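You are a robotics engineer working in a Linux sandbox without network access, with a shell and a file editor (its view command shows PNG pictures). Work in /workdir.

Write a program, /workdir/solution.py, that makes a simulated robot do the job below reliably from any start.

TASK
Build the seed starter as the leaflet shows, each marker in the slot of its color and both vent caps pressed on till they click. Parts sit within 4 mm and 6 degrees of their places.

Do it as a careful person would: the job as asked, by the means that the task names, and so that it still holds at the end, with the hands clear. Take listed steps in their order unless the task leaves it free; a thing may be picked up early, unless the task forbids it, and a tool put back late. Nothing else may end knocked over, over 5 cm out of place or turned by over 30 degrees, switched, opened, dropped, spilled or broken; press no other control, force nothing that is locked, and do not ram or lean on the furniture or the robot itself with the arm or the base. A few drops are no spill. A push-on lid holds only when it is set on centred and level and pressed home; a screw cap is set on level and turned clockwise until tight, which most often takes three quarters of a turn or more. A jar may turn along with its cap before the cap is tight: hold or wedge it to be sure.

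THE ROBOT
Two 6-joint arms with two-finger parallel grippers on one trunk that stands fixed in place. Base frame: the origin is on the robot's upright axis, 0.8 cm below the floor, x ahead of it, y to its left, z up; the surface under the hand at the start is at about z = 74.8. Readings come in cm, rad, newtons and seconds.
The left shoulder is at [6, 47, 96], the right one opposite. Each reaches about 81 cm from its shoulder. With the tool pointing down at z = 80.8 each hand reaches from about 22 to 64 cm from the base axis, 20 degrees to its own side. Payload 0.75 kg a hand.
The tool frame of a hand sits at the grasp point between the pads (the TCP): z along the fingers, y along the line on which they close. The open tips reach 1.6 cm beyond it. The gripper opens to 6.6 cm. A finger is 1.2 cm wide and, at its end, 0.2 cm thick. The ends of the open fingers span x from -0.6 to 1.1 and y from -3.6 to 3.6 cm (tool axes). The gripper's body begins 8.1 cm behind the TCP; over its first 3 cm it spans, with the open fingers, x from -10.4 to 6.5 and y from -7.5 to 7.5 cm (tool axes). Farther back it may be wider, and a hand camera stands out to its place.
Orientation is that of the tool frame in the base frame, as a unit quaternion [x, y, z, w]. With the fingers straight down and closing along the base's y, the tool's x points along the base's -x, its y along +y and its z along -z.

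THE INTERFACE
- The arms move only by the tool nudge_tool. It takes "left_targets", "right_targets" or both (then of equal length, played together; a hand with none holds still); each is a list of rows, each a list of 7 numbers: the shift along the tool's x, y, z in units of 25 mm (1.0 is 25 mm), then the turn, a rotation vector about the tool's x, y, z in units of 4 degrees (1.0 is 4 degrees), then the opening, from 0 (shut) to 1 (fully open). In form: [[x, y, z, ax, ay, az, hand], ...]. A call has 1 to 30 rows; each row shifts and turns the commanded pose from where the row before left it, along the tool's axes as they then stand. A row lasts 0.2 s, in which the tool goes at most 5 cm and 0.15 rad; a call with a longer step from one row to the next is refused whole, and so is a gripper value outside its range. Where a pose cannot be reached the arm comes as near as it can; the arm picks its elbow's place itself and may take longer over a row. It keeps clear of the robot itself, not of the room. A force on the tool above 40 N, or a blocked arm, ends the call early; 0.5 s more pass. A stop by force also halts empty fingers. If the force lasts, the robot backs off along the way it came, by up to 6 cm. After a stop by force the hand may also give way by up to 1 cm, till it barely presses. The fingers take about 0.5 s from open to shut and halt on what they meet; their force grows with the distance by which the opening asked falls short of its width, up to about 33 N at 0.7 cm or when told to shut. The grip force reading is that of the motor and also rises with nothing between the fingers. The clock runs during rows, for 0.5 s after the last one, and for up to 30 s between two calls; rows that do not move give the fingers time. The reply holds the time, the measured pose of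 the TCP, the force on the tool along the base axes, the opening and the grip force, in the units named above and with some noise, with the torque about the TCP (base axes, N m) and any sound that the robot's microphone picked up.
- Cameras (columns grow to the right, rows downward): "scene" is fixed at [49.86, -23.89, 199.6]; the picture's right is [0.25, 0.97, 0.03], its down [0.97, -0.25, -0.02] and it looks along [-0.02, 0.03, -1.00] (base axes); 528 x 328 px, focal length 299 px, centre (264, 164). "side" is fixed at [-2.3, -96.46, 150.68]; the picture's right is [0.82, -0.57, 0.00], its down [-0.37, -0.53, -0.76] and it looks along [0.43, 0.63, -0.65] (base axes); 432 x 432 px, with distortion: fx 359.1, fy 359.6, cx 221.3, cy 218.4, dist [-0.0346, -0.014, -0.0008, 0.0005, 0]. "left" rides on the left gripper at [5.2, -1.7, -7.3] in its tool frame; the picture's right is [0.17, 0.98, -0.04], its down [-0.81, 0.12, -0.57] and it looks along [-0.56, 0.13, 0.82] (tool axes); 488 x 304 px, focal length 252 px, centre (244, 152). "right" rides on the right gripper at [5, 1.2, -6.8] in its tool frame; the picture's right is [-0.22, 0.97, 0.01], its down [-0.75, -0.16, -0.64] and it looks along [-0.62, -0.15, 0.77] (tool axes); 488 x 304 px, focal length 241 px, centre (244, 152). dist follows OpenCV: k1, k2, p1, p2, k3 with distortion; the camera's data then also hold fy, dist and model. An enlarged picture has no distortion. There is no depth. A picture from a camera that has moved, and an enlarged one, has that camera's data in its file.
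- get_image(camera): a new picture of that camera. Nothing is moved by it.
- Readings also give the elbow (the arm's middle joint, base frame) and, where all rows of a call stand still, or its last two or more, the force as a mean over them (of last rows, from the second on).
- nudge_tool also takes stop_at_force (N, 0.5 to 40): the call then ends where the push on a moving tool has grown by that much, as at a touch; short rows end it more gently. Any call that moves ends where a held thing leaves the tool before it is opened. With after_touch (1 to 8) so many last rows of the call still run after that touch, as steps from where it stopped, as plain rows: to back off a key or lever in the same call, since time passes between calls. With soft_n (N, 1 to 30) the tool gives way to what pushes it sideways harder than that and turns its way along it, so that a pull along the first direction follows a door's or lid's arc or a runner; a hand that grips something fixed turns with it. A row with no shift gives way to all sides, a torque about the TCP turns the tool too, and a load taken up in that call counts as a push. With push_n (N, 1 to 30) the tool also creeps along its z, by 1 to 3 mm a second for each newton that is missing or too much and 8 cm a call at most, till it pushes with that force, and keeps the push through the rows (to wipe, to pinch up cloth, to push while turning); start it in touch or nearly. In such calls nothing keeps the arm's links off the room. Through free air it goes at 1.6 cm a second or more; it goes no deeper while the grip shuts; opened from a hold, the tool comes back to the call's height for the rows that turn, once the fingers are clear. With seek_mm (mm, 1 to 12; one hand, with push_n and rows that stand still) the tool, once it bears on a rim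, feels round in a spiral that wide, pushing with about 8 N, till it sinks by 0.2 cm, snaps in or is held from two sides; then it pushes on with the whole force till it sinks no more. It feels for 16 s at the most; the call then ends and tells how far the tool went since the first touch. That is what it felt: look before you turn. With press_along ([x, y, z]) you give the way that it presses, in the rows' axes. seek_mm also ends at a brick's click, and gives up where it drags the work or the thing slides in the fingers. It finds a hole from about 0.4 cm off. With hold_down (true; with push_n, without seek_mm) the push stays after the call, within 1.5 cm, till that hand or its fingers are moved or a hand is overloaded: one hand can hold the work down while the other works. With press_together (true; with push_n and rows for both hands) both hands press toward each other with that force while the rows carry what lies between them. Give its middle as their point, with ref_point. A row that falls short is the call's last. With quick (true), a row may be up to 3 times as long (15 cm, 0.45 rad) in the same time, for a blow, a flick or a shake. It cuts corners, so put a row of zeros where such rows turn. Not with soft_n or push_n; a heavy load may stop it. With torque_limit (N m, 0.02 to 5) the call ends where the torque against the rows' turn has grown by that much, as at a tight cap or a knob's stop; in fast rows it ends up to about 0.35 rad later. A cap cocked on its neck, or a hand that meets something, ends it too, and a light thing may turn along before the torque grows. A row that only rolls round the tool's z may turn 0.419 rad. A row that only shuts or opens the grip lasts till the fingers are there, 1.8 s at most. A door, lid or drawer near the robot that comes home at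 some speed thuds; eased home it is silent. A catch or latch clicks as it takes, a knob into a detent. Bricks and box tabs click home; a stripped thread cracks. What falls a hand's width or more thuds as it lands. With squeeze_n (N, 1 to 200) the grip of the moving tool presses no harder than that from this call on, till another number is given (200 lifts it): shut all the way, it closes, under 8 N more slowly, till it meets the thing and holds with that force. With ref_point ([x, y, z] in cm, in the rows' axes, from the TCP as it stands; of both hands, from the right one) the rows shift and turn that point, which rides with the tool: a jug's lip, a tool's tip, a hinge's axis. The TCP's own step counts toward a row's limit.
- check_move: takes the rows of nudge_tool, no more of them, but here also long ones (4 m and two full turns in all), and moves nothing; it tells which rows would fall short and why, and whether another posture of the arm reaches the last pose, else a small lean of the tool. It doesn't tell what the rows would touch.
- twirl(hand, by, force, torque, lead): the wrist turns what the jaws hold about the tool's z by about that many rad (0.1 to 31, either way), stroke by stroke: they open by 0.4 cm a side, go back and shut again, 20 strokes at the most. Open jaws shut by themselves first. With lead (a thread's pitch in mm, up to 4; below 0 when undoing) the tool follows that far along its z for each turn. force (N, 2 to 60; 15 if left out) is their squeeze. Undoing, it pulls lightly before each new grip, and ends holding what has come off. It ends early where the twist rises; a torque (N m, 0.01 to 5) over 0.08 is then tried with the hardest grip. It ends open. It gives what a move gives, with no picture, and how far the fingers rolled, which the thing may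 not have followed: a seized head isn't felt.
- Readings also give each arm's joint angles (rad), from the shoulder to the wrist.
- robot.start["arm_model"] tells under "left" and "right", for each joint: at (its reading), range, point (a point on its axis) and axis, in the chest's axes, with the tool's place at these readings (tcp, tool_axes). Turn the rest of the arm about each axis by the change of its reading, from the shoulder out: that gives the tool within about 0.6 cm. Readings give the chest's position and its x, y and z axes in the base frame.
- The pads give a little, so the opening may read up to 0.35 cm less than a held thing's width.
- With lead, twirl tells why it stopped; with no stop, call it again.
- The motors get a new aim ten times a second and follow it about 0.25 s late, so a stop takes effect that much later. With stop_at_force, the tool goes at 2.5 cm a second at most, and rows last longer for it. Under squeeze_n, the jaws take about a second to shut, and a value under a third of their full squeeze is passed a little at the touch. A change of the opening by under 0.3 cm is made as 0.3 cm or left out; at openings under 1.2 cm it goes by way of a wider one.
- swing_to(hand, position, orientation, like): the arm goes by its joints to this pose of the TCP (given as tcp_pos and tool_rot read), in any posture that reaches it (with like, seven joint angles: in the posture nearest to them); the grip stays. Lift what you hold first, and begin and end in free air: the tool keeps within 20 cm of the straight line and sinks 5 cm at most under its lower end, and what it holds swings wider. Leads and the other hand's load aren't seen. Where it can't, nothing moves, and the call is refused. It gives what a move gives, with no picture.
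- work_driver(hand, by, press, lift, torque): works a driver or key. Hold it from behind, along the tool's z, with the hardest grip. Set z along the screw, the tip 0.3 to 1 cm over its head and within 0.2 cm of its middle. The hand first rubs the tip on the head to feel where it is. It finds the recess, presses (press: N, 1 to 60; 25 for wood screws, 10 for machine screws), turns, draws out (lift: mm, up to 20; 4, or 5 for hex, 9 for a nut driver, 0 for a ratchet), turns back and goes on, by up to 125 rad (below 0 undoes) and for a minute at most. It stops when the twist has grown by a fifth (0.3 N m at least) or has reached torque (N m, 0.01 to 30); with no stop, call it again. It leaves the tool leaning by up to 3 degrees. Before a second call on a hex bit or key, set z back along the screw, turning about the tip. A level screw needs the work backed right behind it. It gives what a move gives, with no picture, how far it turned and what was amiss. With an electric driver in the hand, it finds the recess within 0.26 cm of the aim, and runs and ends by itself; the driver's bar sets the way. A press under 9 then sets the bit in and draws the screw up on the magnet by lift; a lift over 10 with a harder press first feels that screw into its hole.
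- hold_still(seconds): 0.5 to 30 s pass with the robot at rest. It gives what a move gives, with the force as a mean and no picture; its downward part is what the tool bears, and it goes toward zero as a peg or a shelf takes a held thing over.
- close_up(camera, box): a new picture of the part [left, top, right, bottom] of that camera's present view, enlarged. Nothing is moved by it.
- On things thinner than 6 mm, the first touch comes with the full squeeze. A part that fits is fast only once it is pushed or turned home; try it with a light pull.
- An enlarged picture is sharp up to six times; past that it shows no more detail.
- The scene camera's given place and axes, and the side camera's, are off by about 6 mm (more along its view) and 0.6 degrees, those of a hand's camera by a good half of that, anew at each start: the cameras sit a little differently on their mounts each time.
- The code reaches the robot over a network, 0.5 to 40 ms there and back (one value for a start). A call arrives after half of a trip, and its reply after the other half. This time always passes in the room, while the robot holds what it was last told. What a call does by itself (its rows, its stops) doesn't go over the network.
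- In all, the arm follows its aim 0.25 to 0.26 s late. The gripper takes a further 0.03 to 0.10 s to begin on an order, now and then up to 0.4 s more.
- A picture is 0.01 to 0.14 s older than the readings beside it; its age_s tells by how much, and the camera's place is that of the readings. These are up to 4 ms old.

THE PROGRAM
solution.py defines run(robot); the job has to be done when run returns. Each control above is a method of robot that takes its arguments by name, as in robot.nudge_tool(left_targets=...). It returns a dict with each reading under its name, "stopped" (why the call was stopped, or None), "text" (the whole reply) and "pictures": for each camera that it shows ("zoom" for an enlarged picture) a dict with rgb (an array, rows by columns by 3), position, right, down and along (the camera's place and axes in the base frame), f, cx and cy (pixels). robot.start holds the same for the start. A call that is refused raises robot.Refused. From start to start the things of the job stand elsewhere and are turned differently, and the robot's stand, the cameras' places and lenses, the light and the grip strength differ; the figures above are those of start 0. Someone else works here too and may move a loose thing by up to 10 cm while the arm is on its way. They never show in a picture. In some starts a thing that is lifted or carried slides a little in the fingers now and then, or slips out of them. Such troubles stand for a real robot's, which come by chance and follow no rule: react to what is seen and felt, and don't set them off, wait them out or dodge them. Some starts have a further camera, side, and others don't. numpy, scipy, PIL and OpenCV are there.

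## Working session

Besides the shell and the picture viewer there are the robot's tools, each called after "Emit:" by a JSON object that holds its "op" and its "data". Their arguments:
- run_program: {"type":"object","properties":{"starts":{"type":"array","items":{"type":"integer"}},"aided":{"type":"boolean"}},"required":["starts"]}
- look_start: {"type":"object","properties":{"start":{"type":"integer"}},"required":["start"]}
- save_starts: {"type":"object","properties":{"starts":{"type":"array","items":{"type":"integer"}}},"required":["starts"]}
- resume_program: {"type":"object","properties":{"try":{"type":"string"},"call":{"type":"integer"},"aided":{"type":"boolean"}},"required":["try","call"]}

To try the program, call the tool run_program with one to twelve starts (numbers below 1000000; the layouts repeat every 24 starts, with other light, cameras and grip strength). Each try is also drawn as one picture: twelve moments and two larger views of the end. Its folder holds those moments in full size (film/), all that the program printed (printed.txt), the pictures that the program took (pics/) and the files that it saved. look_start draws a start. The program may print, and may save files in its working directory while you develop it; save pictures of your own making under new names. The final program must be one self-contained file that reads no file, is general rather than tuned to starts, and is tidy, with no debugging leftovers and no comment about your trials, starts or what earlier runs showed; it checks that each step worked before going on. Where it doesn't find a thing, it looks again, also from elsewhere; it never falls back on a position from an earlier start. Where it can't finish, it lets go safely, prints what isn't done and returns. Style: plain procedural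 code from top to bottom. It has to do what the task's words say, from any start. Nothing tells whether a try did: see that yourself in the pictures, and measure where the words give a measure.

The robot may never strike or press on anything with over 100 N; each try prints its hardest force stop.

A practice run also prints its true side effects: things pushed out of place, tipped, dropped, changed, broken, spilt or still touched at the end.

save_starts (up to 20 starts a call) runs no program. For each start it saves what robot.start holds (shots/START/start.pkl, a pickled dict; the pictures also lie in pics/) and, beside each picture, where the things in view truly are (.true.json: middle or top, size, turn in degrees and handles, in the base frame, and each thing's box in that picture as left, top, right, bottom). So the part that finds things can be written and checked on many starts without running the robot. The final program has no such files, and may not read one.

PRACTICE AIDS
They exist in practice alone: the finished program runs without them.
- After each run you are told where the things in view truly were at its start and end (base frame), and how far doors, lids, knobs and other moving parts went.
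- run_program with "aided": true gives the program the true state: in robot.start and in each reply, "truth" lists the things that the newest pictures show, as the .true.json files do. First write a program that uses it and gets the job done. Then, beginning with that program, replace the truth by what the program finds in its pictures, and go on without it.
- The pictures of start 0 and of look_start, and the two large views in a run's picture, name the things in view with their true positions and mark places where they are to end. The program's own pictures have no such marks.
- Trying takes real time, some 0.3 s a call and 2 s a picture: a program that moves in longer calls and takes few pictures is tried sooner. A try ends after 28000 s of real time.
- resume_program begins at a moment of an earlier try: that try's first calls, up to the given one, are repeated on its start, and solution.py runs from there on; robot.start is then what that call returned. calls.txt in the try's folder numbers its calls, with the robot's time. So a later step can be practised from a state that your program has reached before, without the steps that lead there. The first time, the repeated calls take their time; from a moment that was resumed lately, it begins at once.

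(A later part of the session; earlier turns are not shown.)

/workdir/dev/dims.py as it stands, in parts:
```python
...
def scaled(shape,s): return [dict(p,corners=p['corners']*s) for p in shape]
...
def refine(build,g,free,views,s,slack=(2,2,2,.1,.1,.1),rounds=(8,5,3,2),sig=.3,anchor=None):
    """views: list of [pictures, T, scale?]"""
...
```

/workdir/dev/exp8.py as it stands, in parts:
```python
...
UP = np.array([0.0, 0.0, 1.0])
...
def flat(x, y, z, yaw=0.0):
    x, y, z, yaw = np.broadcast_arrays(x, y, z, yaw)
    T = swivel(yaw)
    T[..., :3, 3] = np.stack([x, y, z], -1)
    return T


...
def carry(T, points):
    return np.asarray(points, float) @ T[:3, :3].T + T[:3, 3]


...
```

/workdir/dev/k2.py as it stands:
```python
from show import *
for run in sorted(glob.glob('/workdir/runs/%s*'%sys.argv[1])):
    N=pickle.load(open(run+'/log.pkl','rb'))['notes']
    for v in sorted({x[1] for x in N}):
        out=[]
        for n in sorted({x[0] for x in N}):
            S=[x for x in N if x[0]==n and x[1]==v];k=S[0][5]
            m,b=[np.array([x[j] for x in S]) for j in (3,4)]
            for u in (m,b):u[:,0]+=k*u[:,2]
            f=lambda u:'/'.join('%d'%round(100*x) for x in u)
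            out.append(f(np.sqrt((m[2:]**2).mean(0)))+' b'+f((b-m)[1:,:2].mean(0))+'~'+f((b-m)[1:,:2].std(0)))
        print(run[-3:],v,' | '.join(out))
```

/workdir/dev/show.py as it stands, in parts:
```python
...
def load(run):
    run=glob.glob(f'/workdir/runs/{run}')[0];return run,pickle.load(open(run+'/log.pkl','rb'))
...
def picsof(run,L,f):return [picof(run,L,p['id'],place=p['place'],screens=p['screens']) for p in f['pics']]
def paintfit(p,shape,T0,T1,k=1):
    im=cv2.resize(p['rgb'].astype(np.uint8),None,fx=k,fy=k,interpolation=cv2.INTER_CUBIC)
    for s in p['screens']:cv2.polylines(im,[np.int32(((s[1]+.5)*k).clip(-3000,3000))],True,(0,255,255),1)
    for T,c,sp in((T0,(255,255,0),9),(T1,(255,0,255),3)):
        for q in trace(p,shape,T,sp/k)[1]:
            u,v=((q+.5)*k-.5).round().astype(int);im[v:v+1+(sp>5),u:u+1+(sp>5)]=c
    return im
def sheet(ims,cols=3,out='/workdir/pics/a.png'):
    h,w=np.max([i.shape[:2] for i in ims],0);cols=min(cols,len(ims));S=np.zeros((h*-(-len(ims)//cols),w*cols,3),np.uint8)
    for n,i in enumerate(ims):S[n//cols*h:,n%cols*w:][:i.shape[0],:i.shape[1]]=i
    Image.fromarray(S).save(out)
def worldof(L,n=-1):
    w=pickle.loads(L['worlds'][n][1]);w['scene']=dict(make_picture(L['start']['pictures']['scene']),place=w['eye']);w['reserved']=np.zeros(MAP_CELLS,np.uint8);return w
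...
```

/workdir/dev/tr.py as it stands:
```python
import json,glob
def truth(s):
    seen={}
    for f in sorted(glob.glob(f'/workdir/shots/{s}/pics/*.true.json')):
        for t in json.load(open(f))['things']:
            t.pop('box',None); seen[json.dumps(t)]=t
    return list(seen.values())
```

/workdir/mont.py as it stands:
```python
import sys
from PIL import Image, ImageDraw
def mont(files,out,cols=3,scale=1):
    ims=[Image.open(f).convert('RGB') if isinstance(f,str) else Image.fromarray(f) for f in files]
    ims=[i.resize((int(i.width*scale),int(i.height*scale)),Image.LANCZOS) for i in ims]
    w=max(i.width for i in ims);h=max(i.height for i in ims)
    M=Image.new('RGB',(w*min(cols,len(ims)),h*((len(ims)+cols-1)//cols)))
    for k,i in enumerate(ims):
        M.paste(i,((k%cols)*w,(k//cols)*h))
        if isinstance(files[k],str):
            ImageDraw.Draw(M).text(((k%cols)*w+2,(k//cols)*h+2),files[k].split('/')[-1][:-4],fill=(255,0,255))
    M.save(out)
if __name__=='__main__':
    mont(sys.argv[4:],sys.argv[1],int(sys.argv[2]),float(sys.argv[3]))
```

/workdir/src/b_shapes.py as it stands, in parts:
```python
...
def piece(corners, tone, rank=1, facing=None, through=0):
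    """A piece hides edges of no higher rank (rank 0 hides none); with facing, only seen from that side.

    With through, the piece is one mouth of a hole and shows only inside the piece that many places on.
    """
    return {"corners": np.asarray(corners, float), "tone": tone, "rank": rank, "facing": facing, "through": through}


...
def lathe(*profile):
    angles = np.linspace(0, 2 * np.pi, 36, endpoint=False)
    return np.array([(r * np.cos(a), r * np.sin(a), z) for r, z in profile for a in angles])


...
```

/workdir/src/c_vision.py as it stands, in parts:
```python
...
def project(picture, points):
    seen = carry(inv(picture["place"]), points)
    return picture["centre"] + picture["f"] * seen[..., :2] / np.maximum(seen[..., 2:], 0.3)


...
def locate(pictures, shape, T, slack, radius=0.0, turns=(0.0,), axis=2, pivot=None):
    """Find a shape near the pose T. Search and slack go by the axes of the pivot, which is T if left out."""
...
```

Emit:
{"op": "run_program", "data": {"starts": [0,3]}}

```text
start 0: the program ran to its end; ended at 591 s after 364 calls; force stops 0; side effects: none; picture: runs/029_start0/film.png
truly, at the start (base frame, cm): water reservoir middle [50.7, -18.1, 76.4], turned 83.0 degrees; deck leg middle [49.6, -38.1, 77.5], turned 176.0 degrees; deck leg middle [30.3, -63.7, 77.5], turned -38.0 degrees; deck leg middle [20.7, -38.3, 77.5], turned -16.0 degrees; deck leg middle [32.1, -26.0, 77.5], turned -179.0 degrees; pot deck middle [66.4, 16.3, 76.2], turned -112.0 degrees; sown pot middle [30.2, -6.6, 78.0], turned 16.0 degrees; tomato marker middle [27.5, -47.6, 78.5], turned -90.0 degrees; sown pot middle [51.8, 29.6, 78.0], turned 41.0 degrees; squash marker middle [27.4, -34.6, 78.5], turned -90.0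 degrees; sown pot middle [38.5, 0.7, 78.0], turned 3.0 degrees; basil marker middle [27.2, -56.2, 78.5], turned -90.0 degrees; sown pot middle [29.8, -17.4, 78.0], turned -32.0 degrees; carrot marker middle [27.5, -39.0, 78.5], turned -90.0 degrees; sown pot middle [43.5, 18.4, 78.0], turned 70.0 degrees; radish marker middle [27.2, -51.9, 78.5], turned -90.0 degrees
truly, at the end (base frame, cm): water reservoir middle [50.7, -18.1, 76.4], turned 83.0 degrees; deck leg middle [49.6, -38.1, 77.5], turned 176.0 degrees; deck leg middle [30.3, -63.7, 77.5], turned -38.0 degrees; deck leg middle [20.7, -38.3, 77.5], turned -16.0 degrees; deck leg middle [32.1, -26.0, 77.5], turned -179.0 degrees; pot deck middle [66.4, 16.3, 76.2], turned -112.0 degrees; sown pot middle [30.2, -6.6, 78.0], turned 16.0 degrees; tomato marker middle [27.5, -47.6, 78.5], turned -90.0 degrees; sown pot middle [51.8, 29.6, 78.0], turned 41.0 degrees; squash marker middle [27.4, -34.6, 78.5], turned -90.0 degrees; sown pot middle [38.5, 0.7, 78.0], turned 3.0 degrees; basil marker middle [27.2, -56.2, 78.5], turned -90.0 degrees; sown pot middle [29.8, -17.4, 78.0], turned -32.0 degrees; carrot marker middle [27.5, -39.0, 78.5], turned -90.0 degrees; sown pot middle [43.5, 18.4, 78.0], turned 70.0 degrees; radish marker middle [27.2, -51.9, 78.5], turned -90.0 degrees

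start 3: the program ran to its end; ended at 592 s after 364 calls; force stops 0; side effects: none; picture: runs/029_start3/film.png
truly, at the start (base frame, cm): water reservoir middle [44.9, -0.2, 75.5], turned -88.0 degrees; deck leg middle [64.9, 1.1, 76.6], turned 59.0 degrees; deck leg middle [36.6, -28.3, 76.6], turned -8.0 degrees; deck leg middle [38.9, -18.1, 76.6], turned 126.0 degrees; deck leg middle [56.4, -34.0, 76.6], turned -105.0 degrees; pot deck middle [47.8, 32.6, 75.3], turned -84.0 degrees; sown pot middle [29.7, 5.2, 77.1], turned 78.0 degrees; tomato marker middle [49.2, -33.6, 77.6], turned -99.0 degrees; sown pot middle [32.7, 19.1, 77.1], turned -87.0 degrees; squash marker middle [51.1, -21.0, 77.6], turned -99.0 degrees; sown pot middle [25.8, 38.6, 77.1], turned 17.0 degrees; basil marker middle [47.6, -41.9, 77.6], turned -99.0 degrees; sown pot middle [60.2, 15.5, 77.1], turned 73.0 degrees; carrot marker middle [50.4, -25.2, 77.6], turned -99.0 degrees; sown pot middle [26.5, 27.7, 77.1], turned -105.0 degrees; radish marker middle [48.2, -37.7, 77.6], turned -99.0 degrees
truly, at the end (base frame, cm): water reservoir middle [44.9, -0.2, 75.5], turned -88.0 degrees; deck leg middle [64.9, 1.1, 76.6], turned 59.0 degrees; deck leg middle [36.6, -28.3, 76.6], turned -8.0 degrees; deck leg middle [38.9, -18.1, 76.6], turned 126.0 degrees; deck leg middle [56.4, -34.0, 76.6], turned -105.0 degrees; pot deck middle [47.8, 32.6, 75.3], turned -84.0 degrees; sown pot middle [29.7, 5.2, 77.1], turned 78.0 degrees; tomato marker middle [49.2, -33.6, 77.6], turned -99.0 degrees; sown pot middle [32.7, 19.1, 77.1], turned -87.0 degrees; squash marker middle [51.1, -21.0, 77.6], turned -99.0 degrees; sown pot middle [25.8, 38.6, 77.1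], turned 17.0 degrees; basil marker middle [47.6, -41.9, 77.6], turned -99.0 degrees; sown pot middle [60.2, 15.5, 77.1], turned 73.0 degrees; carrot marker middle [50.4, -25.2, 77.6], turned -99.0 degrees; sown pot middle [26.5, 27.7, 77.1], turned -105.0 degrees; radish marker middle [48.2, -37.7, 77.6], turned -99.0 degrees
```

```bash
cd /workdir/dev && python3 k2.py 029; python3 - <<'E'
from show import *
N=pickle.load(open('/workdir/runs/029_start0/log.pkl','rb'))['notes']
for n in (1,3):
  for x in N:
    if x[0]==n and x[1]==0:print((100*x[3]).round(),(100*x[4]).round(),(1000*x[6]).round(),(1000*x[7]).round() )
E
```

```text
rt0 0 3/7/12 b-1/0~4/3 | 11/7/11 b9/1~8/2 | 21/4/24 b1/1~13/2 | 6/12/6 b5/0~2/1 | 32/8/19 b7/-1~4/2 | 30/9/22 b4/2~6/3
rt0 1 6/2/9 b2/0~2/1 | 8/5/8 b4/1~3/2 | 14/15/12 b9/1~8/2 | 9/2/13 b8/0~5/1 | 10/3/11 b5/1~3/1 | 9/7/9 b0/2~5/2
rt0 2 10/6/4 b2/1~7/3 | 13/10/13 b1/-2~7/1 | 6/11/13 b-3/1~7/1 | 14/7/9 b-3/-1~6/2 | 18/10/26 b4/2~5/2 | 8/8/15 b8/1~7/1
rt0 3 6/7/3 b5/-1~3/1 | 6/2/6 b6/1~5/2 | 7/7/6 b0/1~6/4 | 8/10/7 b8/4~3/4 | 3/9/8 b6/3~3/2 | 6/7/6 b7/2~4/3
rt3 0 9/6/9 b2/0~8/1 | 19/9/16 b9/2~6/1 | 4/8/7 b16/0~10/3 | 26/9/23 b2/0~5/2 | 9/10/4 b1/1~3/3 | 7/5/10 b3/1~4/3
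rt3 1 5/4/9 b2/1~4/1 | 4/5/10 b6/1~7/1 | 5/11/5 b4/0~3/4 | 10/9/6 b1/0~5/1 | 10/4/5 b2/-1~5/1 | 12/7/13 b6/3~6/4
rt3 2 5/9/5 b-1/-1~5/1 | 12/13/15 b0/2~7/3 | 7/6/27 b-1/-1~7/1 | 10/10/13 b3/2~2/2 | 9/4/7 b0/3~2/3 | 7/8/32 b0/0~4/2
rt3 3 3/4/7 b6/1~4/1 | 9/9/7 b5/2~6/3 | 5/8/10 b1/-1~3/1 | 8/7/4 b4/4~3/4 | 6/7/5 b8/3~3/5 | 8/12/5 b10/0~9/3
[-13. -15. -30.] [ -9. -15. -24.] [-2.  4. -0.] [ 597.  973.  876.    1. 1098.   -3.]
[  2. -21.   0.] [ -3. -20.   0.] [-4.  4. -0.] [ 597.  975.  863.   -0. 1111.   -3.]
[-3. 11.  3.] [ 3. 12.  5.] [-4.  4. -0.] [ 603.  975.  861.   -2. 1111.    4.]
[ 6.  2. -8.] [21. -0. 23.] [-9.  7. -3.] [ 602.  977.  851.   -6. 1115.    9.]
[-6. -2. 11.] [ 2. -1. 25.] [-4.  4. -2.] [ 601.  968.  867.   -3. 1107.    5.]
[-2. -6. -5.] [10. -3.  3.] [-7.  5. -3.] [ 601.  976.  860.   -3. 1109.    4.]
[21. -9. 20.] [29. -5. 22.] [-2. -2. -4.] [ 601.  977.  854.   -5. 1109.    7.]
[ 18.   1. -17.] [ 21.   3. -13.] [ 1. -2. -2.] [ 877.  879. 1047. -214. 1201. 1555.]
[ -7.   7. -10.] [-2.  7.  5.] [0. 5. 2.] [ 876.  871. 1055. -210. 1204. 1548.]
[ 1. -1.  8.] [ 4. -2.  5.] [-2.  4. -0.] [ 875.  874. 1049. -213. 1208. 1550.]
[-6. -8. -2.] [-1. -9. -6.] [-4.  4. -3.] [ 874.  878. 1046. -212. 1212. 1550.]
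[ 9. -3.  2.] [12. -3.  6.] [-2.  3. -3.] [ 875.  877. 1043. -213. 1211. 1552.]
[-8. 20.  6.] [-4. 22.  5.] [ 0.  3. -2.] [ 879.  872. 1053. -211. 1208. 1553.]
[  1. -17.  -8.] [  6. -17.   4.] [-2.  4.  2.] [ 872.  873. 1051. -212. 1204. 1545.]
```

```bash
cd /workdir && ./t 028_1 PICK 24 && python3 dev/show.py 028_1 4z 6 7 8 10
```

```text
8 PICK orange right [42 -30] lean .50 w .28 to 3
10 fit#0 spot .87 20 [.24 .39 .02] [3.1 .2 1.2]
13 fit#1 spot .58 21 [-.04 .14 -.04] [.4 .4 -1.1]
17 picked width .18
19 fit#2 load .94 33 [-.15 .02 -.02] [.4 1.7 -.4]
22 fit#4 load .90 95 [-.03 .03 -.02] [.5 .4 -.6]
22 fit#5 load .90 93 [-.17 .04 .05] [.6 3.4 -1.2]
22 fit#6 hand .79 79 [-.26 -.38 .15] [-.1 -.2 .2]
22 fit#7 hand .76 44 [0 0 0] [0 0 0]
24 near [-.29 .01 -.07] [0 -.01 0]
25 close [.12 -.03 -.1]
26 bite [.2 .12 .52] miss [-.16 -.24 -.03] [-2 -4 2]
31 fit#8 load .86 90 [-.03 .02 -.01] [.2 .4 0]
31 fit#9 load .65 78 [1.01 .01 .34] [.5 -11.4 .4]
31 fit#10 hand .58 50 [-.17 .28 -.07] [-.2 .3 .2]
31 fit#11 hand .76 38 [-.02 -.2 0] [0 0 0]
33 near [-.34 .03 -1.03] [.01 -.02 0]
34 close [.04 -.04 -.12]
35 bite [.12 0 .48] miss [-.15 -.1 -.07] [-6 -8 2]
40 fit#12 load .88 91 [.09 .01 .01] [.1 -1 -.1]
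40 fit#13 load .94 104 [.4 0 .11] [.1 -3.7 -.5]
40 fit#14 hand .52 50 [.02 -.07 -.04] [-.3 .3 0]
40 fit#15 hand .88 52 [0 -.24 0] [0 0 0]
42 near [-.32 -.21 -.52] [.01 -.01 -.01]
```

View /workdir/pics/a.png

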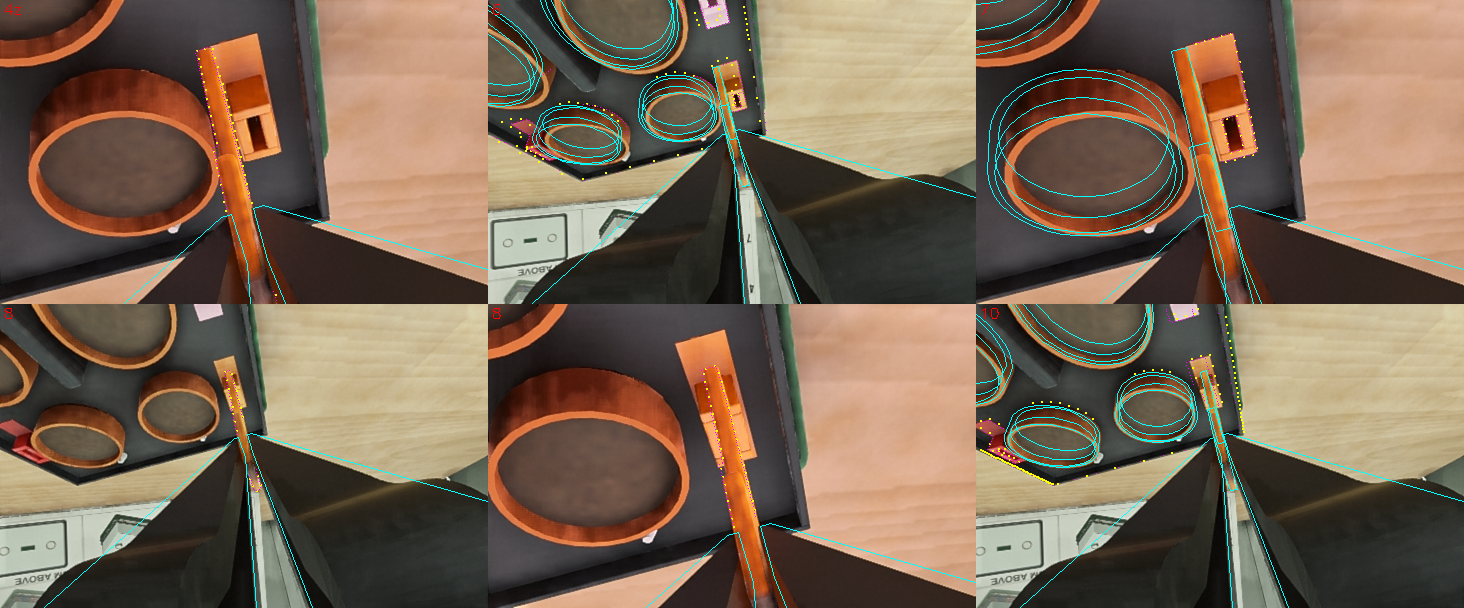

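```bash
cd /workdir && ls runs/028_start1; ./t 028_1 PICK 400 "load\|hand\|near\|close\|spot\|bite\|recheck" | sed -n '1,52p' | cut -c1-90
```

```text
calls.txt
film
film.png
log.pkl
pics
printed.txt
solution.py
trace.txt
8 PICK orange right [42 -30] lean .50 w .28 to 3
17 picked width .18
63 down [-.08 -.06 -.16 0 0 -.01] [4 5 0]
64 seated [.08 -.02 -.15 .01 -.03 -.01]
69 fit#26 place .96 86 [-.01 -.04 -.16] [.2 -.5 .3]
69 place ok
69 PICK pink right [46 -41] lean .25 w .28 to 4
77 picked width .18
96 down [-.17 -.06 -.11 0 .01 0] [9 12 -1]
97 seated [.01 -.08 -.13 0 -.03 0]
102 fit#41 place .26 25 [0 -.1 -.18] [-1.3 -.6 -.2]
102 place ok
102 PICK red right [45 -37] lean .25 w .28 to 0
109 picked width .18
119 down [-.22 -.21 .08 0 .01 0] [5 4 -1]
120 seated [-.05 -.21 .09 0 -.03 0]
125 fit#52 place .43 41 [-.01 -.11 -.3] [-2.4 -2.3 -.2]
125 place ok
125 PICK yellow right [41 -26] lean .13 w .28 to 1
132 picked width .18
169 down [-.13 -.07 -.13 0 .01 -.01] [1 0 3]
170 seated [.04 -.07 -.12 0 -.03 -.01]
175 fit#75 place .90 82 [.02 -.12 -.03] [-.9 .2 -.5]
175 place ok
175 PICK blue right [43 -33] lean .13 w .28 to 5
182 picked width .18
256 place FAILED
264 set_down ok
273 SURVEY 22 reservoir(45,-4) leg(53,3) leg(56,-3) deck(45,-4) pot(52,-5) pot(46,-7) pot(
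273 PICK blue right [40 -26] lean .13 w .28 to 5
281 picked width .00
291 down [-.19 -.23 -.21 -.01 0 -.01] [1 1 3]
292 seated [-.19 -.27 -.22 -.01 .01 -.01]
297 fit#126 place .23 20 [-.01 0 -.1] [.4 -.6 0]
297 place ok
297 PICK lime right [48 -44] lean .13 w .28 to 2
304 picked width .18
371 down [-.21 .04 -.05 0 .01 0] [-1 1 6]
372 seated [-.28 .04 0 -.01 .01 -.01]
377 fit#165 place .29 27 [-.01 0 .2] [-1.1 1.1 -.1]
377 place ok
386 SURVEY 22 leg(54,3) leg(56,-3) pot(53,-5) red(54,-8) yellow(48,-10)
386 PICK dome right [63 -38] lean .25 w 1.42 to 0
394 picked width 1.44
399 fit#172 above .69 50 [-.34 -.15 0] [0 0 .2]
404 TEXT the right : [-.19, -.09, -.34]
404 felt [.21 -.04 .29 .01 .01 .01] [-2 -1 9]
405 seated [.51 -.08 .28 0 -.03 0]
410 fit#176 place .70 146 [.2 -.21 .17] [-.5 -.8 -.3]
410 place ok
419 SURVEY 22
419 PICK cap right [56 -19] lean .38 w 3.04 to 1
```

```bash
cd /workdir && python3 dev/show.py 028_1 163 165 41z 52z 173 && cat runs/028_start1/printed.txt | head -5 | cut -c1-300
```

```text
(no output)
```

View /workdir/pics/a.png

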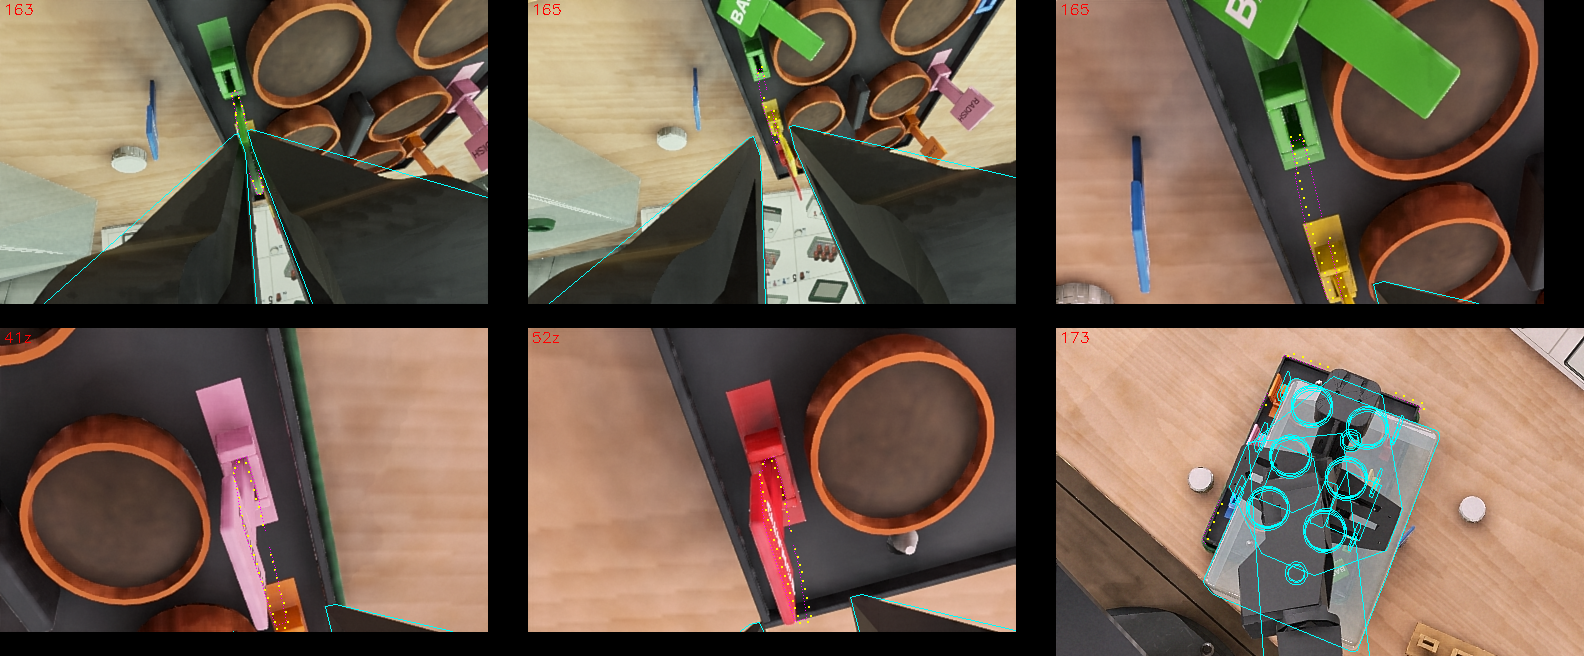

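```bash
cd /workdir && cat dev/j9.py; grep -n "def refine" -A22 dev/dims.py; python3 - <<'E'
import json,glob
for s in (0,1,2,3):
    d=json.load(open(glob.glob(f'shots/{s}/pics/*scene*.true.json')[0] if glob.glob(f'shots/{s}/pics/*scene*.true.json') else glob.glob(f'shots/{s}/*scene*.true.json')[0]))
    d=d if isinstance(d,list) else d.get('things',d)
    print(s,len(d),{t['name'][:14]:t.get('size') for t in d if any(k in t['name'] for k in('cap','dome','pot deck','tomato','rack','reserv'))})
print(d[0])
E
```

```text
from show import *
def build(g):return [piece(lathe((g['r0'], 0), (g['r1'], g['z1'])), "clay"), piece(lathe((2.5, g['z1']), (2.5, 6.2)), "clay"),
            piece(lathe((g['rs'], g['zs'])), "dark", 2,through=1),piece(lathe((2.3,6.2)),None,0)]
V=[]
for r in('025_start2','025_start6'):
    run,L=load(r);w=worldof(L)
    for f in L['fits']:
        if f['who'] in('spot',) and f['shape'][0]['tone']=='clay':V.append([picsof(run,L,f),f['r']['pose'],w['scale']])
g=refine(build,dict(r0=1.85,r1=2.25,z1=4.78,rs=2.2,zs=5.5),['r0','r1','z1','rs','zs'],V,1,slack=(.3,.3,.1,.01,.01,.001),rounds=(5,3,2,2))
print([round(fit(v[0],scaled(build(g),v[2]),v[1],[.01]*6,(2,))['share'],2) for v in V])
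sheet([paintfit(v[0][0],scaled(build(g),v[2]),v[1],v[1]) for v in V[:6:2]])
16:def refine(build,g,free,views,s,slack=(2,2,2,.1,.1,.1),rounds=(8,5,3,2),sig=.3,anchor=None):
17-    """views: list of [pictures, T, scale?]"""
18-    g=dict(g);g0=np.array([g[k] for k in free])
19-    for reach in rounds:
20-        obs=[]
21-        for v in views:
22-            sv=v[2] if len(v)>2 else s
23-            shape=scaled(build(g),sv);r=fit(v[0],shape,v[1],slack,(reach,),guess=anchor);v[1]=r['pose'];o=[]
24-            for pic in v[0]:
25-                P,px,n,pc=trace(pic,shape,v[1])
26-                if not len(P):continue
27-                gap,fall=find_edges(pic,shape,px,n,pc,reach+1);ok=fall>.07;e=px+gap[:,None]*n
28-                o+=[(pic,i,e[ok&(pc==i)]) for i in set(pc[ok])]
29-            obs.append(o)
30-        def res(v,o,gg,d):
31-            shape=scaled(build(gg),v[2] if len(v)>2 else s) if not isinstance(gg,list) else gg
32-            return np.concatenate([outside(silhouette(pic,v[1]@pose(d[:3],d[3:]),shape[i]['corners']),e) for pic,i,e in o])
33-        Js=[]
34-        for v,o in zip(views,obs):
35-            sh=scaled(build(g),v[2] if len(v)>2 else s)
36-            r0=res(v,o,sh,np.zeros(6))
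37-            Js.append((r0,np.array([(res(v,o,dict(g,**{k:g[k]+.003}),np.zeros(6))-r0)/.003 for k in free]).T,np.array([(res(v,o,sh,1e-3*e)-r0)/1e-3 for e in np.eye(6)]).T))
38-        n=len(free);N=n+6*len(views);x=np.zeros(N)
0 16 {'water reservoi': [26.7, 19.5, 3.1], 'pot deck': [25.7, 18.5, 2.7], 'tomato marker': [3.1, 0.3, 5.8]}
1 16 {'water reservoi': [24.6, 18.0, 2.8], 'pot deck': [23.7, 17.1, 2.5], 'tomato marker': [2.8, 0.3, 5.3]}
2 16 {'water reservoi': [24.1, 17.6, 2.8], 'pot deck': [23.2, 16.7, 2.4], 'tomato marker': [2.8, 0.3, 5.2]}
3 16 {'water reservoi': [26.2, 19.1, 3.0], 'pot deck': [25.2, 18.1, 2.6], 'tomato marker': [3.0, 0.3, 5.6]}
{'name': 'water reservoir', 'centre': [44.9, -0.2, 75.5], 'size': [26.2, 19.1, 3.0], 'yaw': -88.0, 'tilt': 0, 'foot_top_z': [74.0, 77.0], 'box': [225, 132, 315, 215]}
```

```bash
cd /workdir && python3 - <<'E'
import json,glob
for s in range(24):
    o={}
    for f in glob.glob(f'shots/{s}/**/*.true.json',recursive=True):
        d=json.load(open(f));d=d if isinstance(d,list) else d.get('things',d)
        for t in d:
            if any(k in t['name'] for k in('cap','dome','pot deck','rack')):o[t['name'][:8]]=t['size']
    if len(o)>2:k=o.pop('pot deck')[0]/25;print(s,{a:[round(x/k,2) for x in b] for a,b in o.items()})
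E
cd dev; cat > j10.py <<'E'
from show import *
def build(g):return [piece(lathe((g['r0'], 0), (g['r0'], g['z1']), (g['r1'], g['z2'])), "any"), piece(lathe((g['r2'], g['z2'])), "white", 2)]
V=[]
for r in('028_start1','027_start1'):
    run,L=load(r);w=worldof(L)
    for f in L['fits']:
        if f['who'] in('spot','inspect_load') and len(f['shape'])==2 and f['shape'][1]['tone']=='white' and f['r']['share']>.65 and (f['who']=='spot' or not f['a'][1]):V.append([picsof(run,L,f),f['r']['pose'],w['scale']])
V=V[::2][:14];print(len(V))
g=refine(build,dict(r0=1.6,z1=1.0,r1=1.5,z2=1.4,r2=1.48),['z1','r1','z2','r2'],V,1,slack=(.3,.3,.3,.05,.05,.001),rounds=(4,3,2,2))
print([round(fit(v[0],scaled(build(g),v[2]),v[1],[.01]*6,(2,))['share'],2) for v in V])
Z=[v for v in V if len(v[0])>1][:2]
sheet([paintfit(v[0][-1],scaled(build(g),v[2]),v[1],v[1],2)[100:,200:800] for v in Z])
E
python3 j10.py
```

```text
14
z1=0.631(106) r1=1.237(20) z2=1.449(8) r2=1.419(4) | med [0.28 0.17 0.19 0.11 0.18 0.6  0.24 0.18 0.15 0.21 0.2  0.21]
[np.float64(0.74), np.float64(0.8), np.float64(0.85), np.float64(0.89), np.float64(0.76), np.float64(0.69), np.float64(0.92), np.float64(0.85), np.float64(0.73), np.float64(0.78), np.float64(0.83), np.float64(0.77), np.float64(0.91), np.float64(0.75)]
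```

View /workdir/pics/a.png

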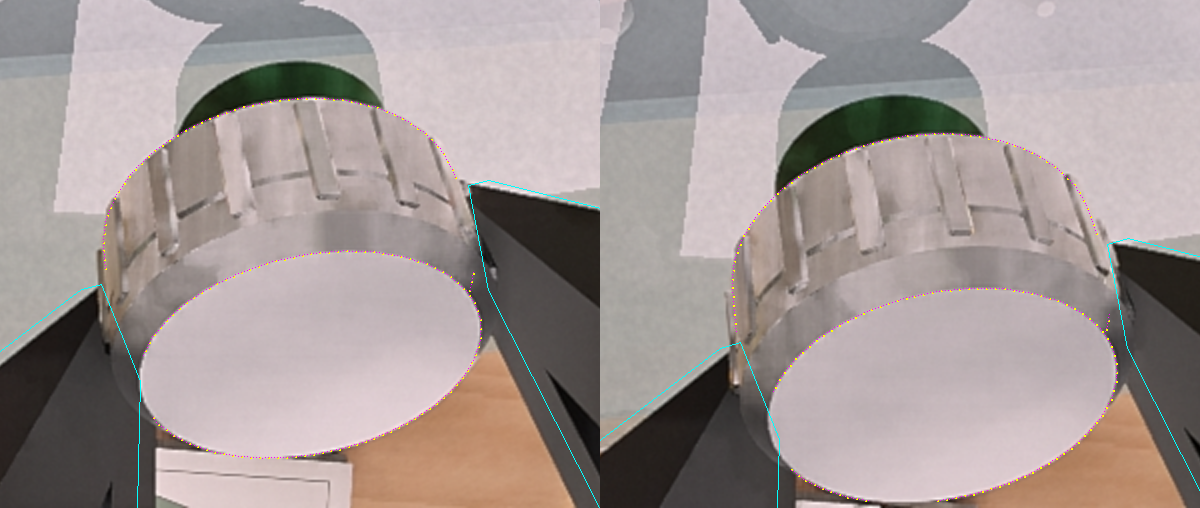

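```bash
cd /workdir/dev; cat > j10.py <<'E'
from show import *
def build(g):return [piece(lathe((g['r0'], 0), (g['r0'], g['z2']-g['r0']+g['r2']), (g['r2'], g['z2'])), "any"), piece(lathe((g['r2'], g['z2'])), "white", 2)]
V=[];H=[]
for r in('028_start1','027_start1'):
    run,L=load(r);w=worldof(L)
    for f in L['fits']:
        if len(f['shape'])==2 and f['shape'][1]['tone']=='white':
            if f['who']=='spot':V.append([picsof(run,L,f),flat(*f['r']['pose'][:2,3],w['table']),w['scale'],w['table']])
            elif f['who']=='inspect_load' and len(f['pics'])>1 and not f['a'][1] and f['r']['share']>.7:H.append([picsof(run,L,f)[1:],f['r']['pose'],w['scale']])
g=dict(r0=1.6,z2=1.4,r2=1.32)
for v in V:v[1]=locate(v[0],scaled(build(g),v[2]),v[1],(1,1,.1,.002,.002,.001),.6)['pose']
g=refine(build,g,['z2','r2'],V,1,slack=(.3,.3,.3,.002,.002,.001),rounds=(3,2,2))
print([round(float(fit(v[0],scaled(build(g),v[2]),v[1],[.01]*6,(2,))['share']),2) for v in V],np.array([v[1][2,3]-v[3] for v in V]))
H=H[:8];g=refine(build,g,['z2','r2'],H,1,slack=(.5,.5,.5,.1,.1,.001),rounds=(6,4,3,2,2))
E
python3 j10.py
```

```text
z2=1.414(14) r2=1.501(6) | med [0.51 0.51 0.53 0.6  0.46 0.63 0.57 0.41 0.77 0.68 0.28 0.33]
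[0.69, 0.75, 0.67, 0.8, 0.77, 0.78, 0.64, 0.7, 0.95, 0.78, 0.74, 0.68, 0.63, 0.62, 0.66, 0.77, 0.68, 0.78, 0.69, 0.67] [-0.467 -0.426 -0.374 -0.387 -0.474 -0.368 -0.423 -0.364 -0.123 -0.241 -0.227 -0.253 -0.266 -0.241 -0.336 -0.359 -0.575 -0.411 -0.378 -0.304]
z2=1.408(6) r2=1.397(3) | med [0.16 0.16 0.18 0.18 0.15 0.29 0.3  0.35]
```

```bash
cd /workdir/dev; sed -i 's/g=dict(r0=1.6,z2=1.4,r2=1.32)/g=dict(r0=1.5,z2=1.3,r2=1.28)/' j10.py; cat >> j10.py <<'E'
print([round(float(fit(v[0],scaled(build(g),v[2]),v[1],[.01]*6,(2,))['share']),2) for v in H])
def crop(v,k):
    im=paintfit(v[0][-1],scaled(build(g),v[2]),v[1],v[1],k);u,w_=(project(v[0][-1],carry(v[1],.6*UP))*k).astype(int);return im[max(0,w_-170):w_+170,u-200:u+200]
for v in V:v[1]=fit(v[0],scaled(build(g),v[2]),v[1],(.3,.3,.3,.002,.002,.001))['pose']
print(np.array([v[1][2,3]-v[3] for v in V]))
sheet([crop(V[1],4),crop(V[-1],4),crop(H[0],2)])
E
python3 j10.py
```

```text
z2=1.323(14) r2=1.425(6) | med [0.54 0.49 0.49 0.47 0.51 0.86 0.47 0.44 0.61 0.71 0.27 0.34]
[0.72, 0.65, 0.67, 0.74, 0.72, 0.68, 0.64, 0.68, 1.0, 0.94, 0.72, 0.69, 0.63, 0.49, 0.66, 0.73, 0.68, 0.69, 0.7, 0.69] [ 0.188  0.08   0.275  0.091  0.166  0.12   0.231  0.112  0.736  0.462  0.404  0.27   0.445 -0.272  0.37   0.188  0.056  0.057  0.344  0.258]
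z2=1.327(6) r2=1.312(3) | med [0.15 0.18 0.17 0.17 0.15 0.5  0.27 0.81]
[0.82, 0.82, 0.85, 0.79, 0.82, 0.84, 0.72, 0.72]
[ 0.365  0.232  0.46   0.273  0.394  0.325  0.421  0.267  0.664  0.458  0.568  0.446  0.609 -0.172  0.563  0.37   0.271  0.233  0.512  0.438]
```

View /workdir/pics/a.png

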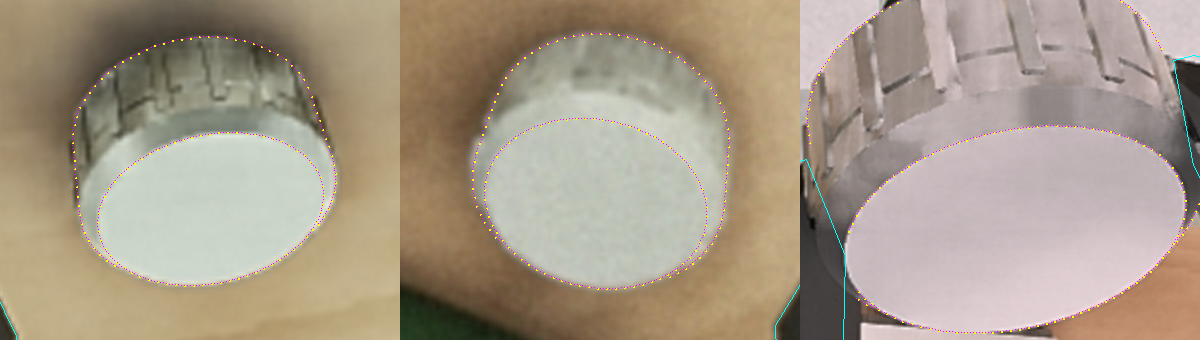

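```bash
cd /workdir && mkdir -p bak && cp -r src bak/src5 && ./ed <<'E'
ed('b','''    return [piece(lathe((1.6, 0), (1.6, 1.25), (1.48, 1.4)), "pale"), piece(lathe((1.48, 1.4)), "white", 2)]''',
'''    return [piece(lathe((1.55, 0), (1.55, 1.17), (1.35, 1.37)), "white")]''',
'if part["tone"] == "pale" else part','if part["tone"] in ("pale", "white") else part',
'lathe((1.6, 0), (1.6, 1.4))[::4]','lathe((1.55, 0), (1.55, 1.37))[::4]')
ed('e','0, 3.2, 0)]','0, 3.1, 0)]')
E
./mk; cat dev/s3.py; cd dev; timeout 550 python3 s3.py 2>&1 | cut -c1-150 | tail -26
```

```text
from dims import *
from tr import truth
import time
M=pickle.load(open('/workdir/dev/M.pkl','rb'));ims=[];OUT={}
for s in map(int,sys.argv[1:]):
    t0=time.time();v=make_picture(M[s]);T=truth(s%24);contrast_maps(v)
    w=dict(table=T[0]['foot_top_z'][0],scale=1.,unsure=1)
    w['scale']=find_scale(w,v)
    items=[];free=np.ones_like(v['table']);sc=w['scale'];txt=''
    for th in(dict(kind='reservoir'),dict(kind='deck',colours=COLOURS),dict(kind='dome')):
        r=find_dome(w,v,free) if th['kind']=='dome' else find_frame(w,v,th);r=r or (print('NOT FOUND',th) or dict(pose=flat(80,-40,75),share=0));th['pose']=r['pose'];items.append(th);txt+=' %.2f'%r['share']
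        free&=cv2.dilate(covered(v,[l*sc for l in LUMPS[th['kind']]],r['pose']),np.ones((7,7)))==0
    free&=v['table'];L=find_leaflet(w,v,free);free&=cv2.fillPoly(np.zeros(free.shape,np.uint8),[np.int32(project(v,L))],1)==0
    pots=find_small(w,v,free,v['clay'],[dict(kind='pot')],2.5)
    for p in pots[:6]:free&=covered(v,[l*sc for l in LUMPS['pot']],p['pose'])==0
    R,h=find_rack(w,v,free,COLOURS)
    items+=[dict(kind='marker',colour=c,pose=R@flat((k[0]-2.5)*RACK_PITCH*sc,0,.8*sc)) for c,k in h.items()]
    free&=covered(v,[block(13,1,[0,6.4])*sc],R)==0
    sm=find_small(w,v,free,v['pale'],[dict(kind='leg'),dict(kind='cap')],1.2)
    legs=[x for x in sm if x['kind']=='leg'];caps=[x for x in sm if x['kind']=='cap']
    f=lambda l,n:' '.join('%d%s'%(100*x['score'],'L'*int(tilt_of(x['pose'])>1))+'|'*(i==n-1) for i,x in enumerate(l[:n+1]))
    print(s,'s%.3f'%(sc/T[0]['size'][0]*26),txt,'P',f(pots,6),'L',f(legs,4),'C',f(caps,2),''.join(c[0] for c in sorted(h,key=lambda c:h[c][0])),[int(100*k[1]) for k in h.values()],'%.0fs'%(time.time()-t0))
    pickle.dump(pots+sm,open(f'/tmp/c{s}.pkl','wb'))
    items+=pots[:6]+legs[:4]+caps[:2]
    im=v['rgb'].astype(np.uint8);im[~v['table']]//=2
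    for th in items:
        for p in trace(v,shape_of(w,th),th['pose'],3)[1]:cv2.circle(im,tuple(p.round().astype(int).tolist()),2,(255,0,255),-1)
    cv2.polylines(im,[np.int32(project(v,L))],True,(0,0,255),4)
    Image.fromarray(im).save(f'/workdir/pics/sv{s}.png');pickle.dump((w,items+[dict(kind='rack',pose=R)],L),open(f'/workdir/dev/sv{s}.pkl','wb'))
```

```bash
cd /workdir/dev; (timeout 570 python3 s3.py $(seq 24 35) > /tmp/o1 2>&1 &) ; timeout 570 python3 s3.py $(seq 36 47) > /tmp/o2 2>&1; sleep 8; cat /tmp/o1 /tmp/o2 | sed -E 's/ s[01].*P .* L / L /; s/ [a-z]{6} \[.*//' | paste - - -
```

```text
24 L 99 99 99 98| 43L C 101 85|	25 L 97 97 88 87| 32L C 99 72|	26 L 95 95 92 79| 68L C 87 81|
27 L 94 91 91 80| 39L C 70 69| 34	28 L 96 96 95 93| 43 C 100 85| 32	29 L 96 93 93 92| 35 C 92 89|
30 L 90 87 83 81| 36 C 60 54| 47	31 L 97 94 94 89| 33 C 88 85|	32 L 92 90 88 84| 43L C 78 62|
33 L 93 91 85 85| 33L C 95 93|	34 L 97 95 88 65| 38 C 83 69|	35 L 97 96 96 96| 64L C 90 75| 31
36 L 98 96 90 78| 32 C 80 75|	37 L 96 95 93 88| 37 C 100 83| 32	38 L 94 91 81 74| 54L C 85 81|
39 L 97 86 84 77| 68L C 93 65| 45	40 L 96 96 95 83| 36 C 91 80|	41 L 90 85 81 72| 43L C 99 72|
42 L 96 94 88 85| 44 C 77 71| 32	43 L 98 93 89 87| 41 C 99 64|	44 L 88 87 87 80| 38 C 89 64|
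45 L 99 93 86 77| 39 C 102 96|	46 L 95 93 91 82| 35 C 93 78|	47 L 92 90 81 64| 31 C 71 70|
```

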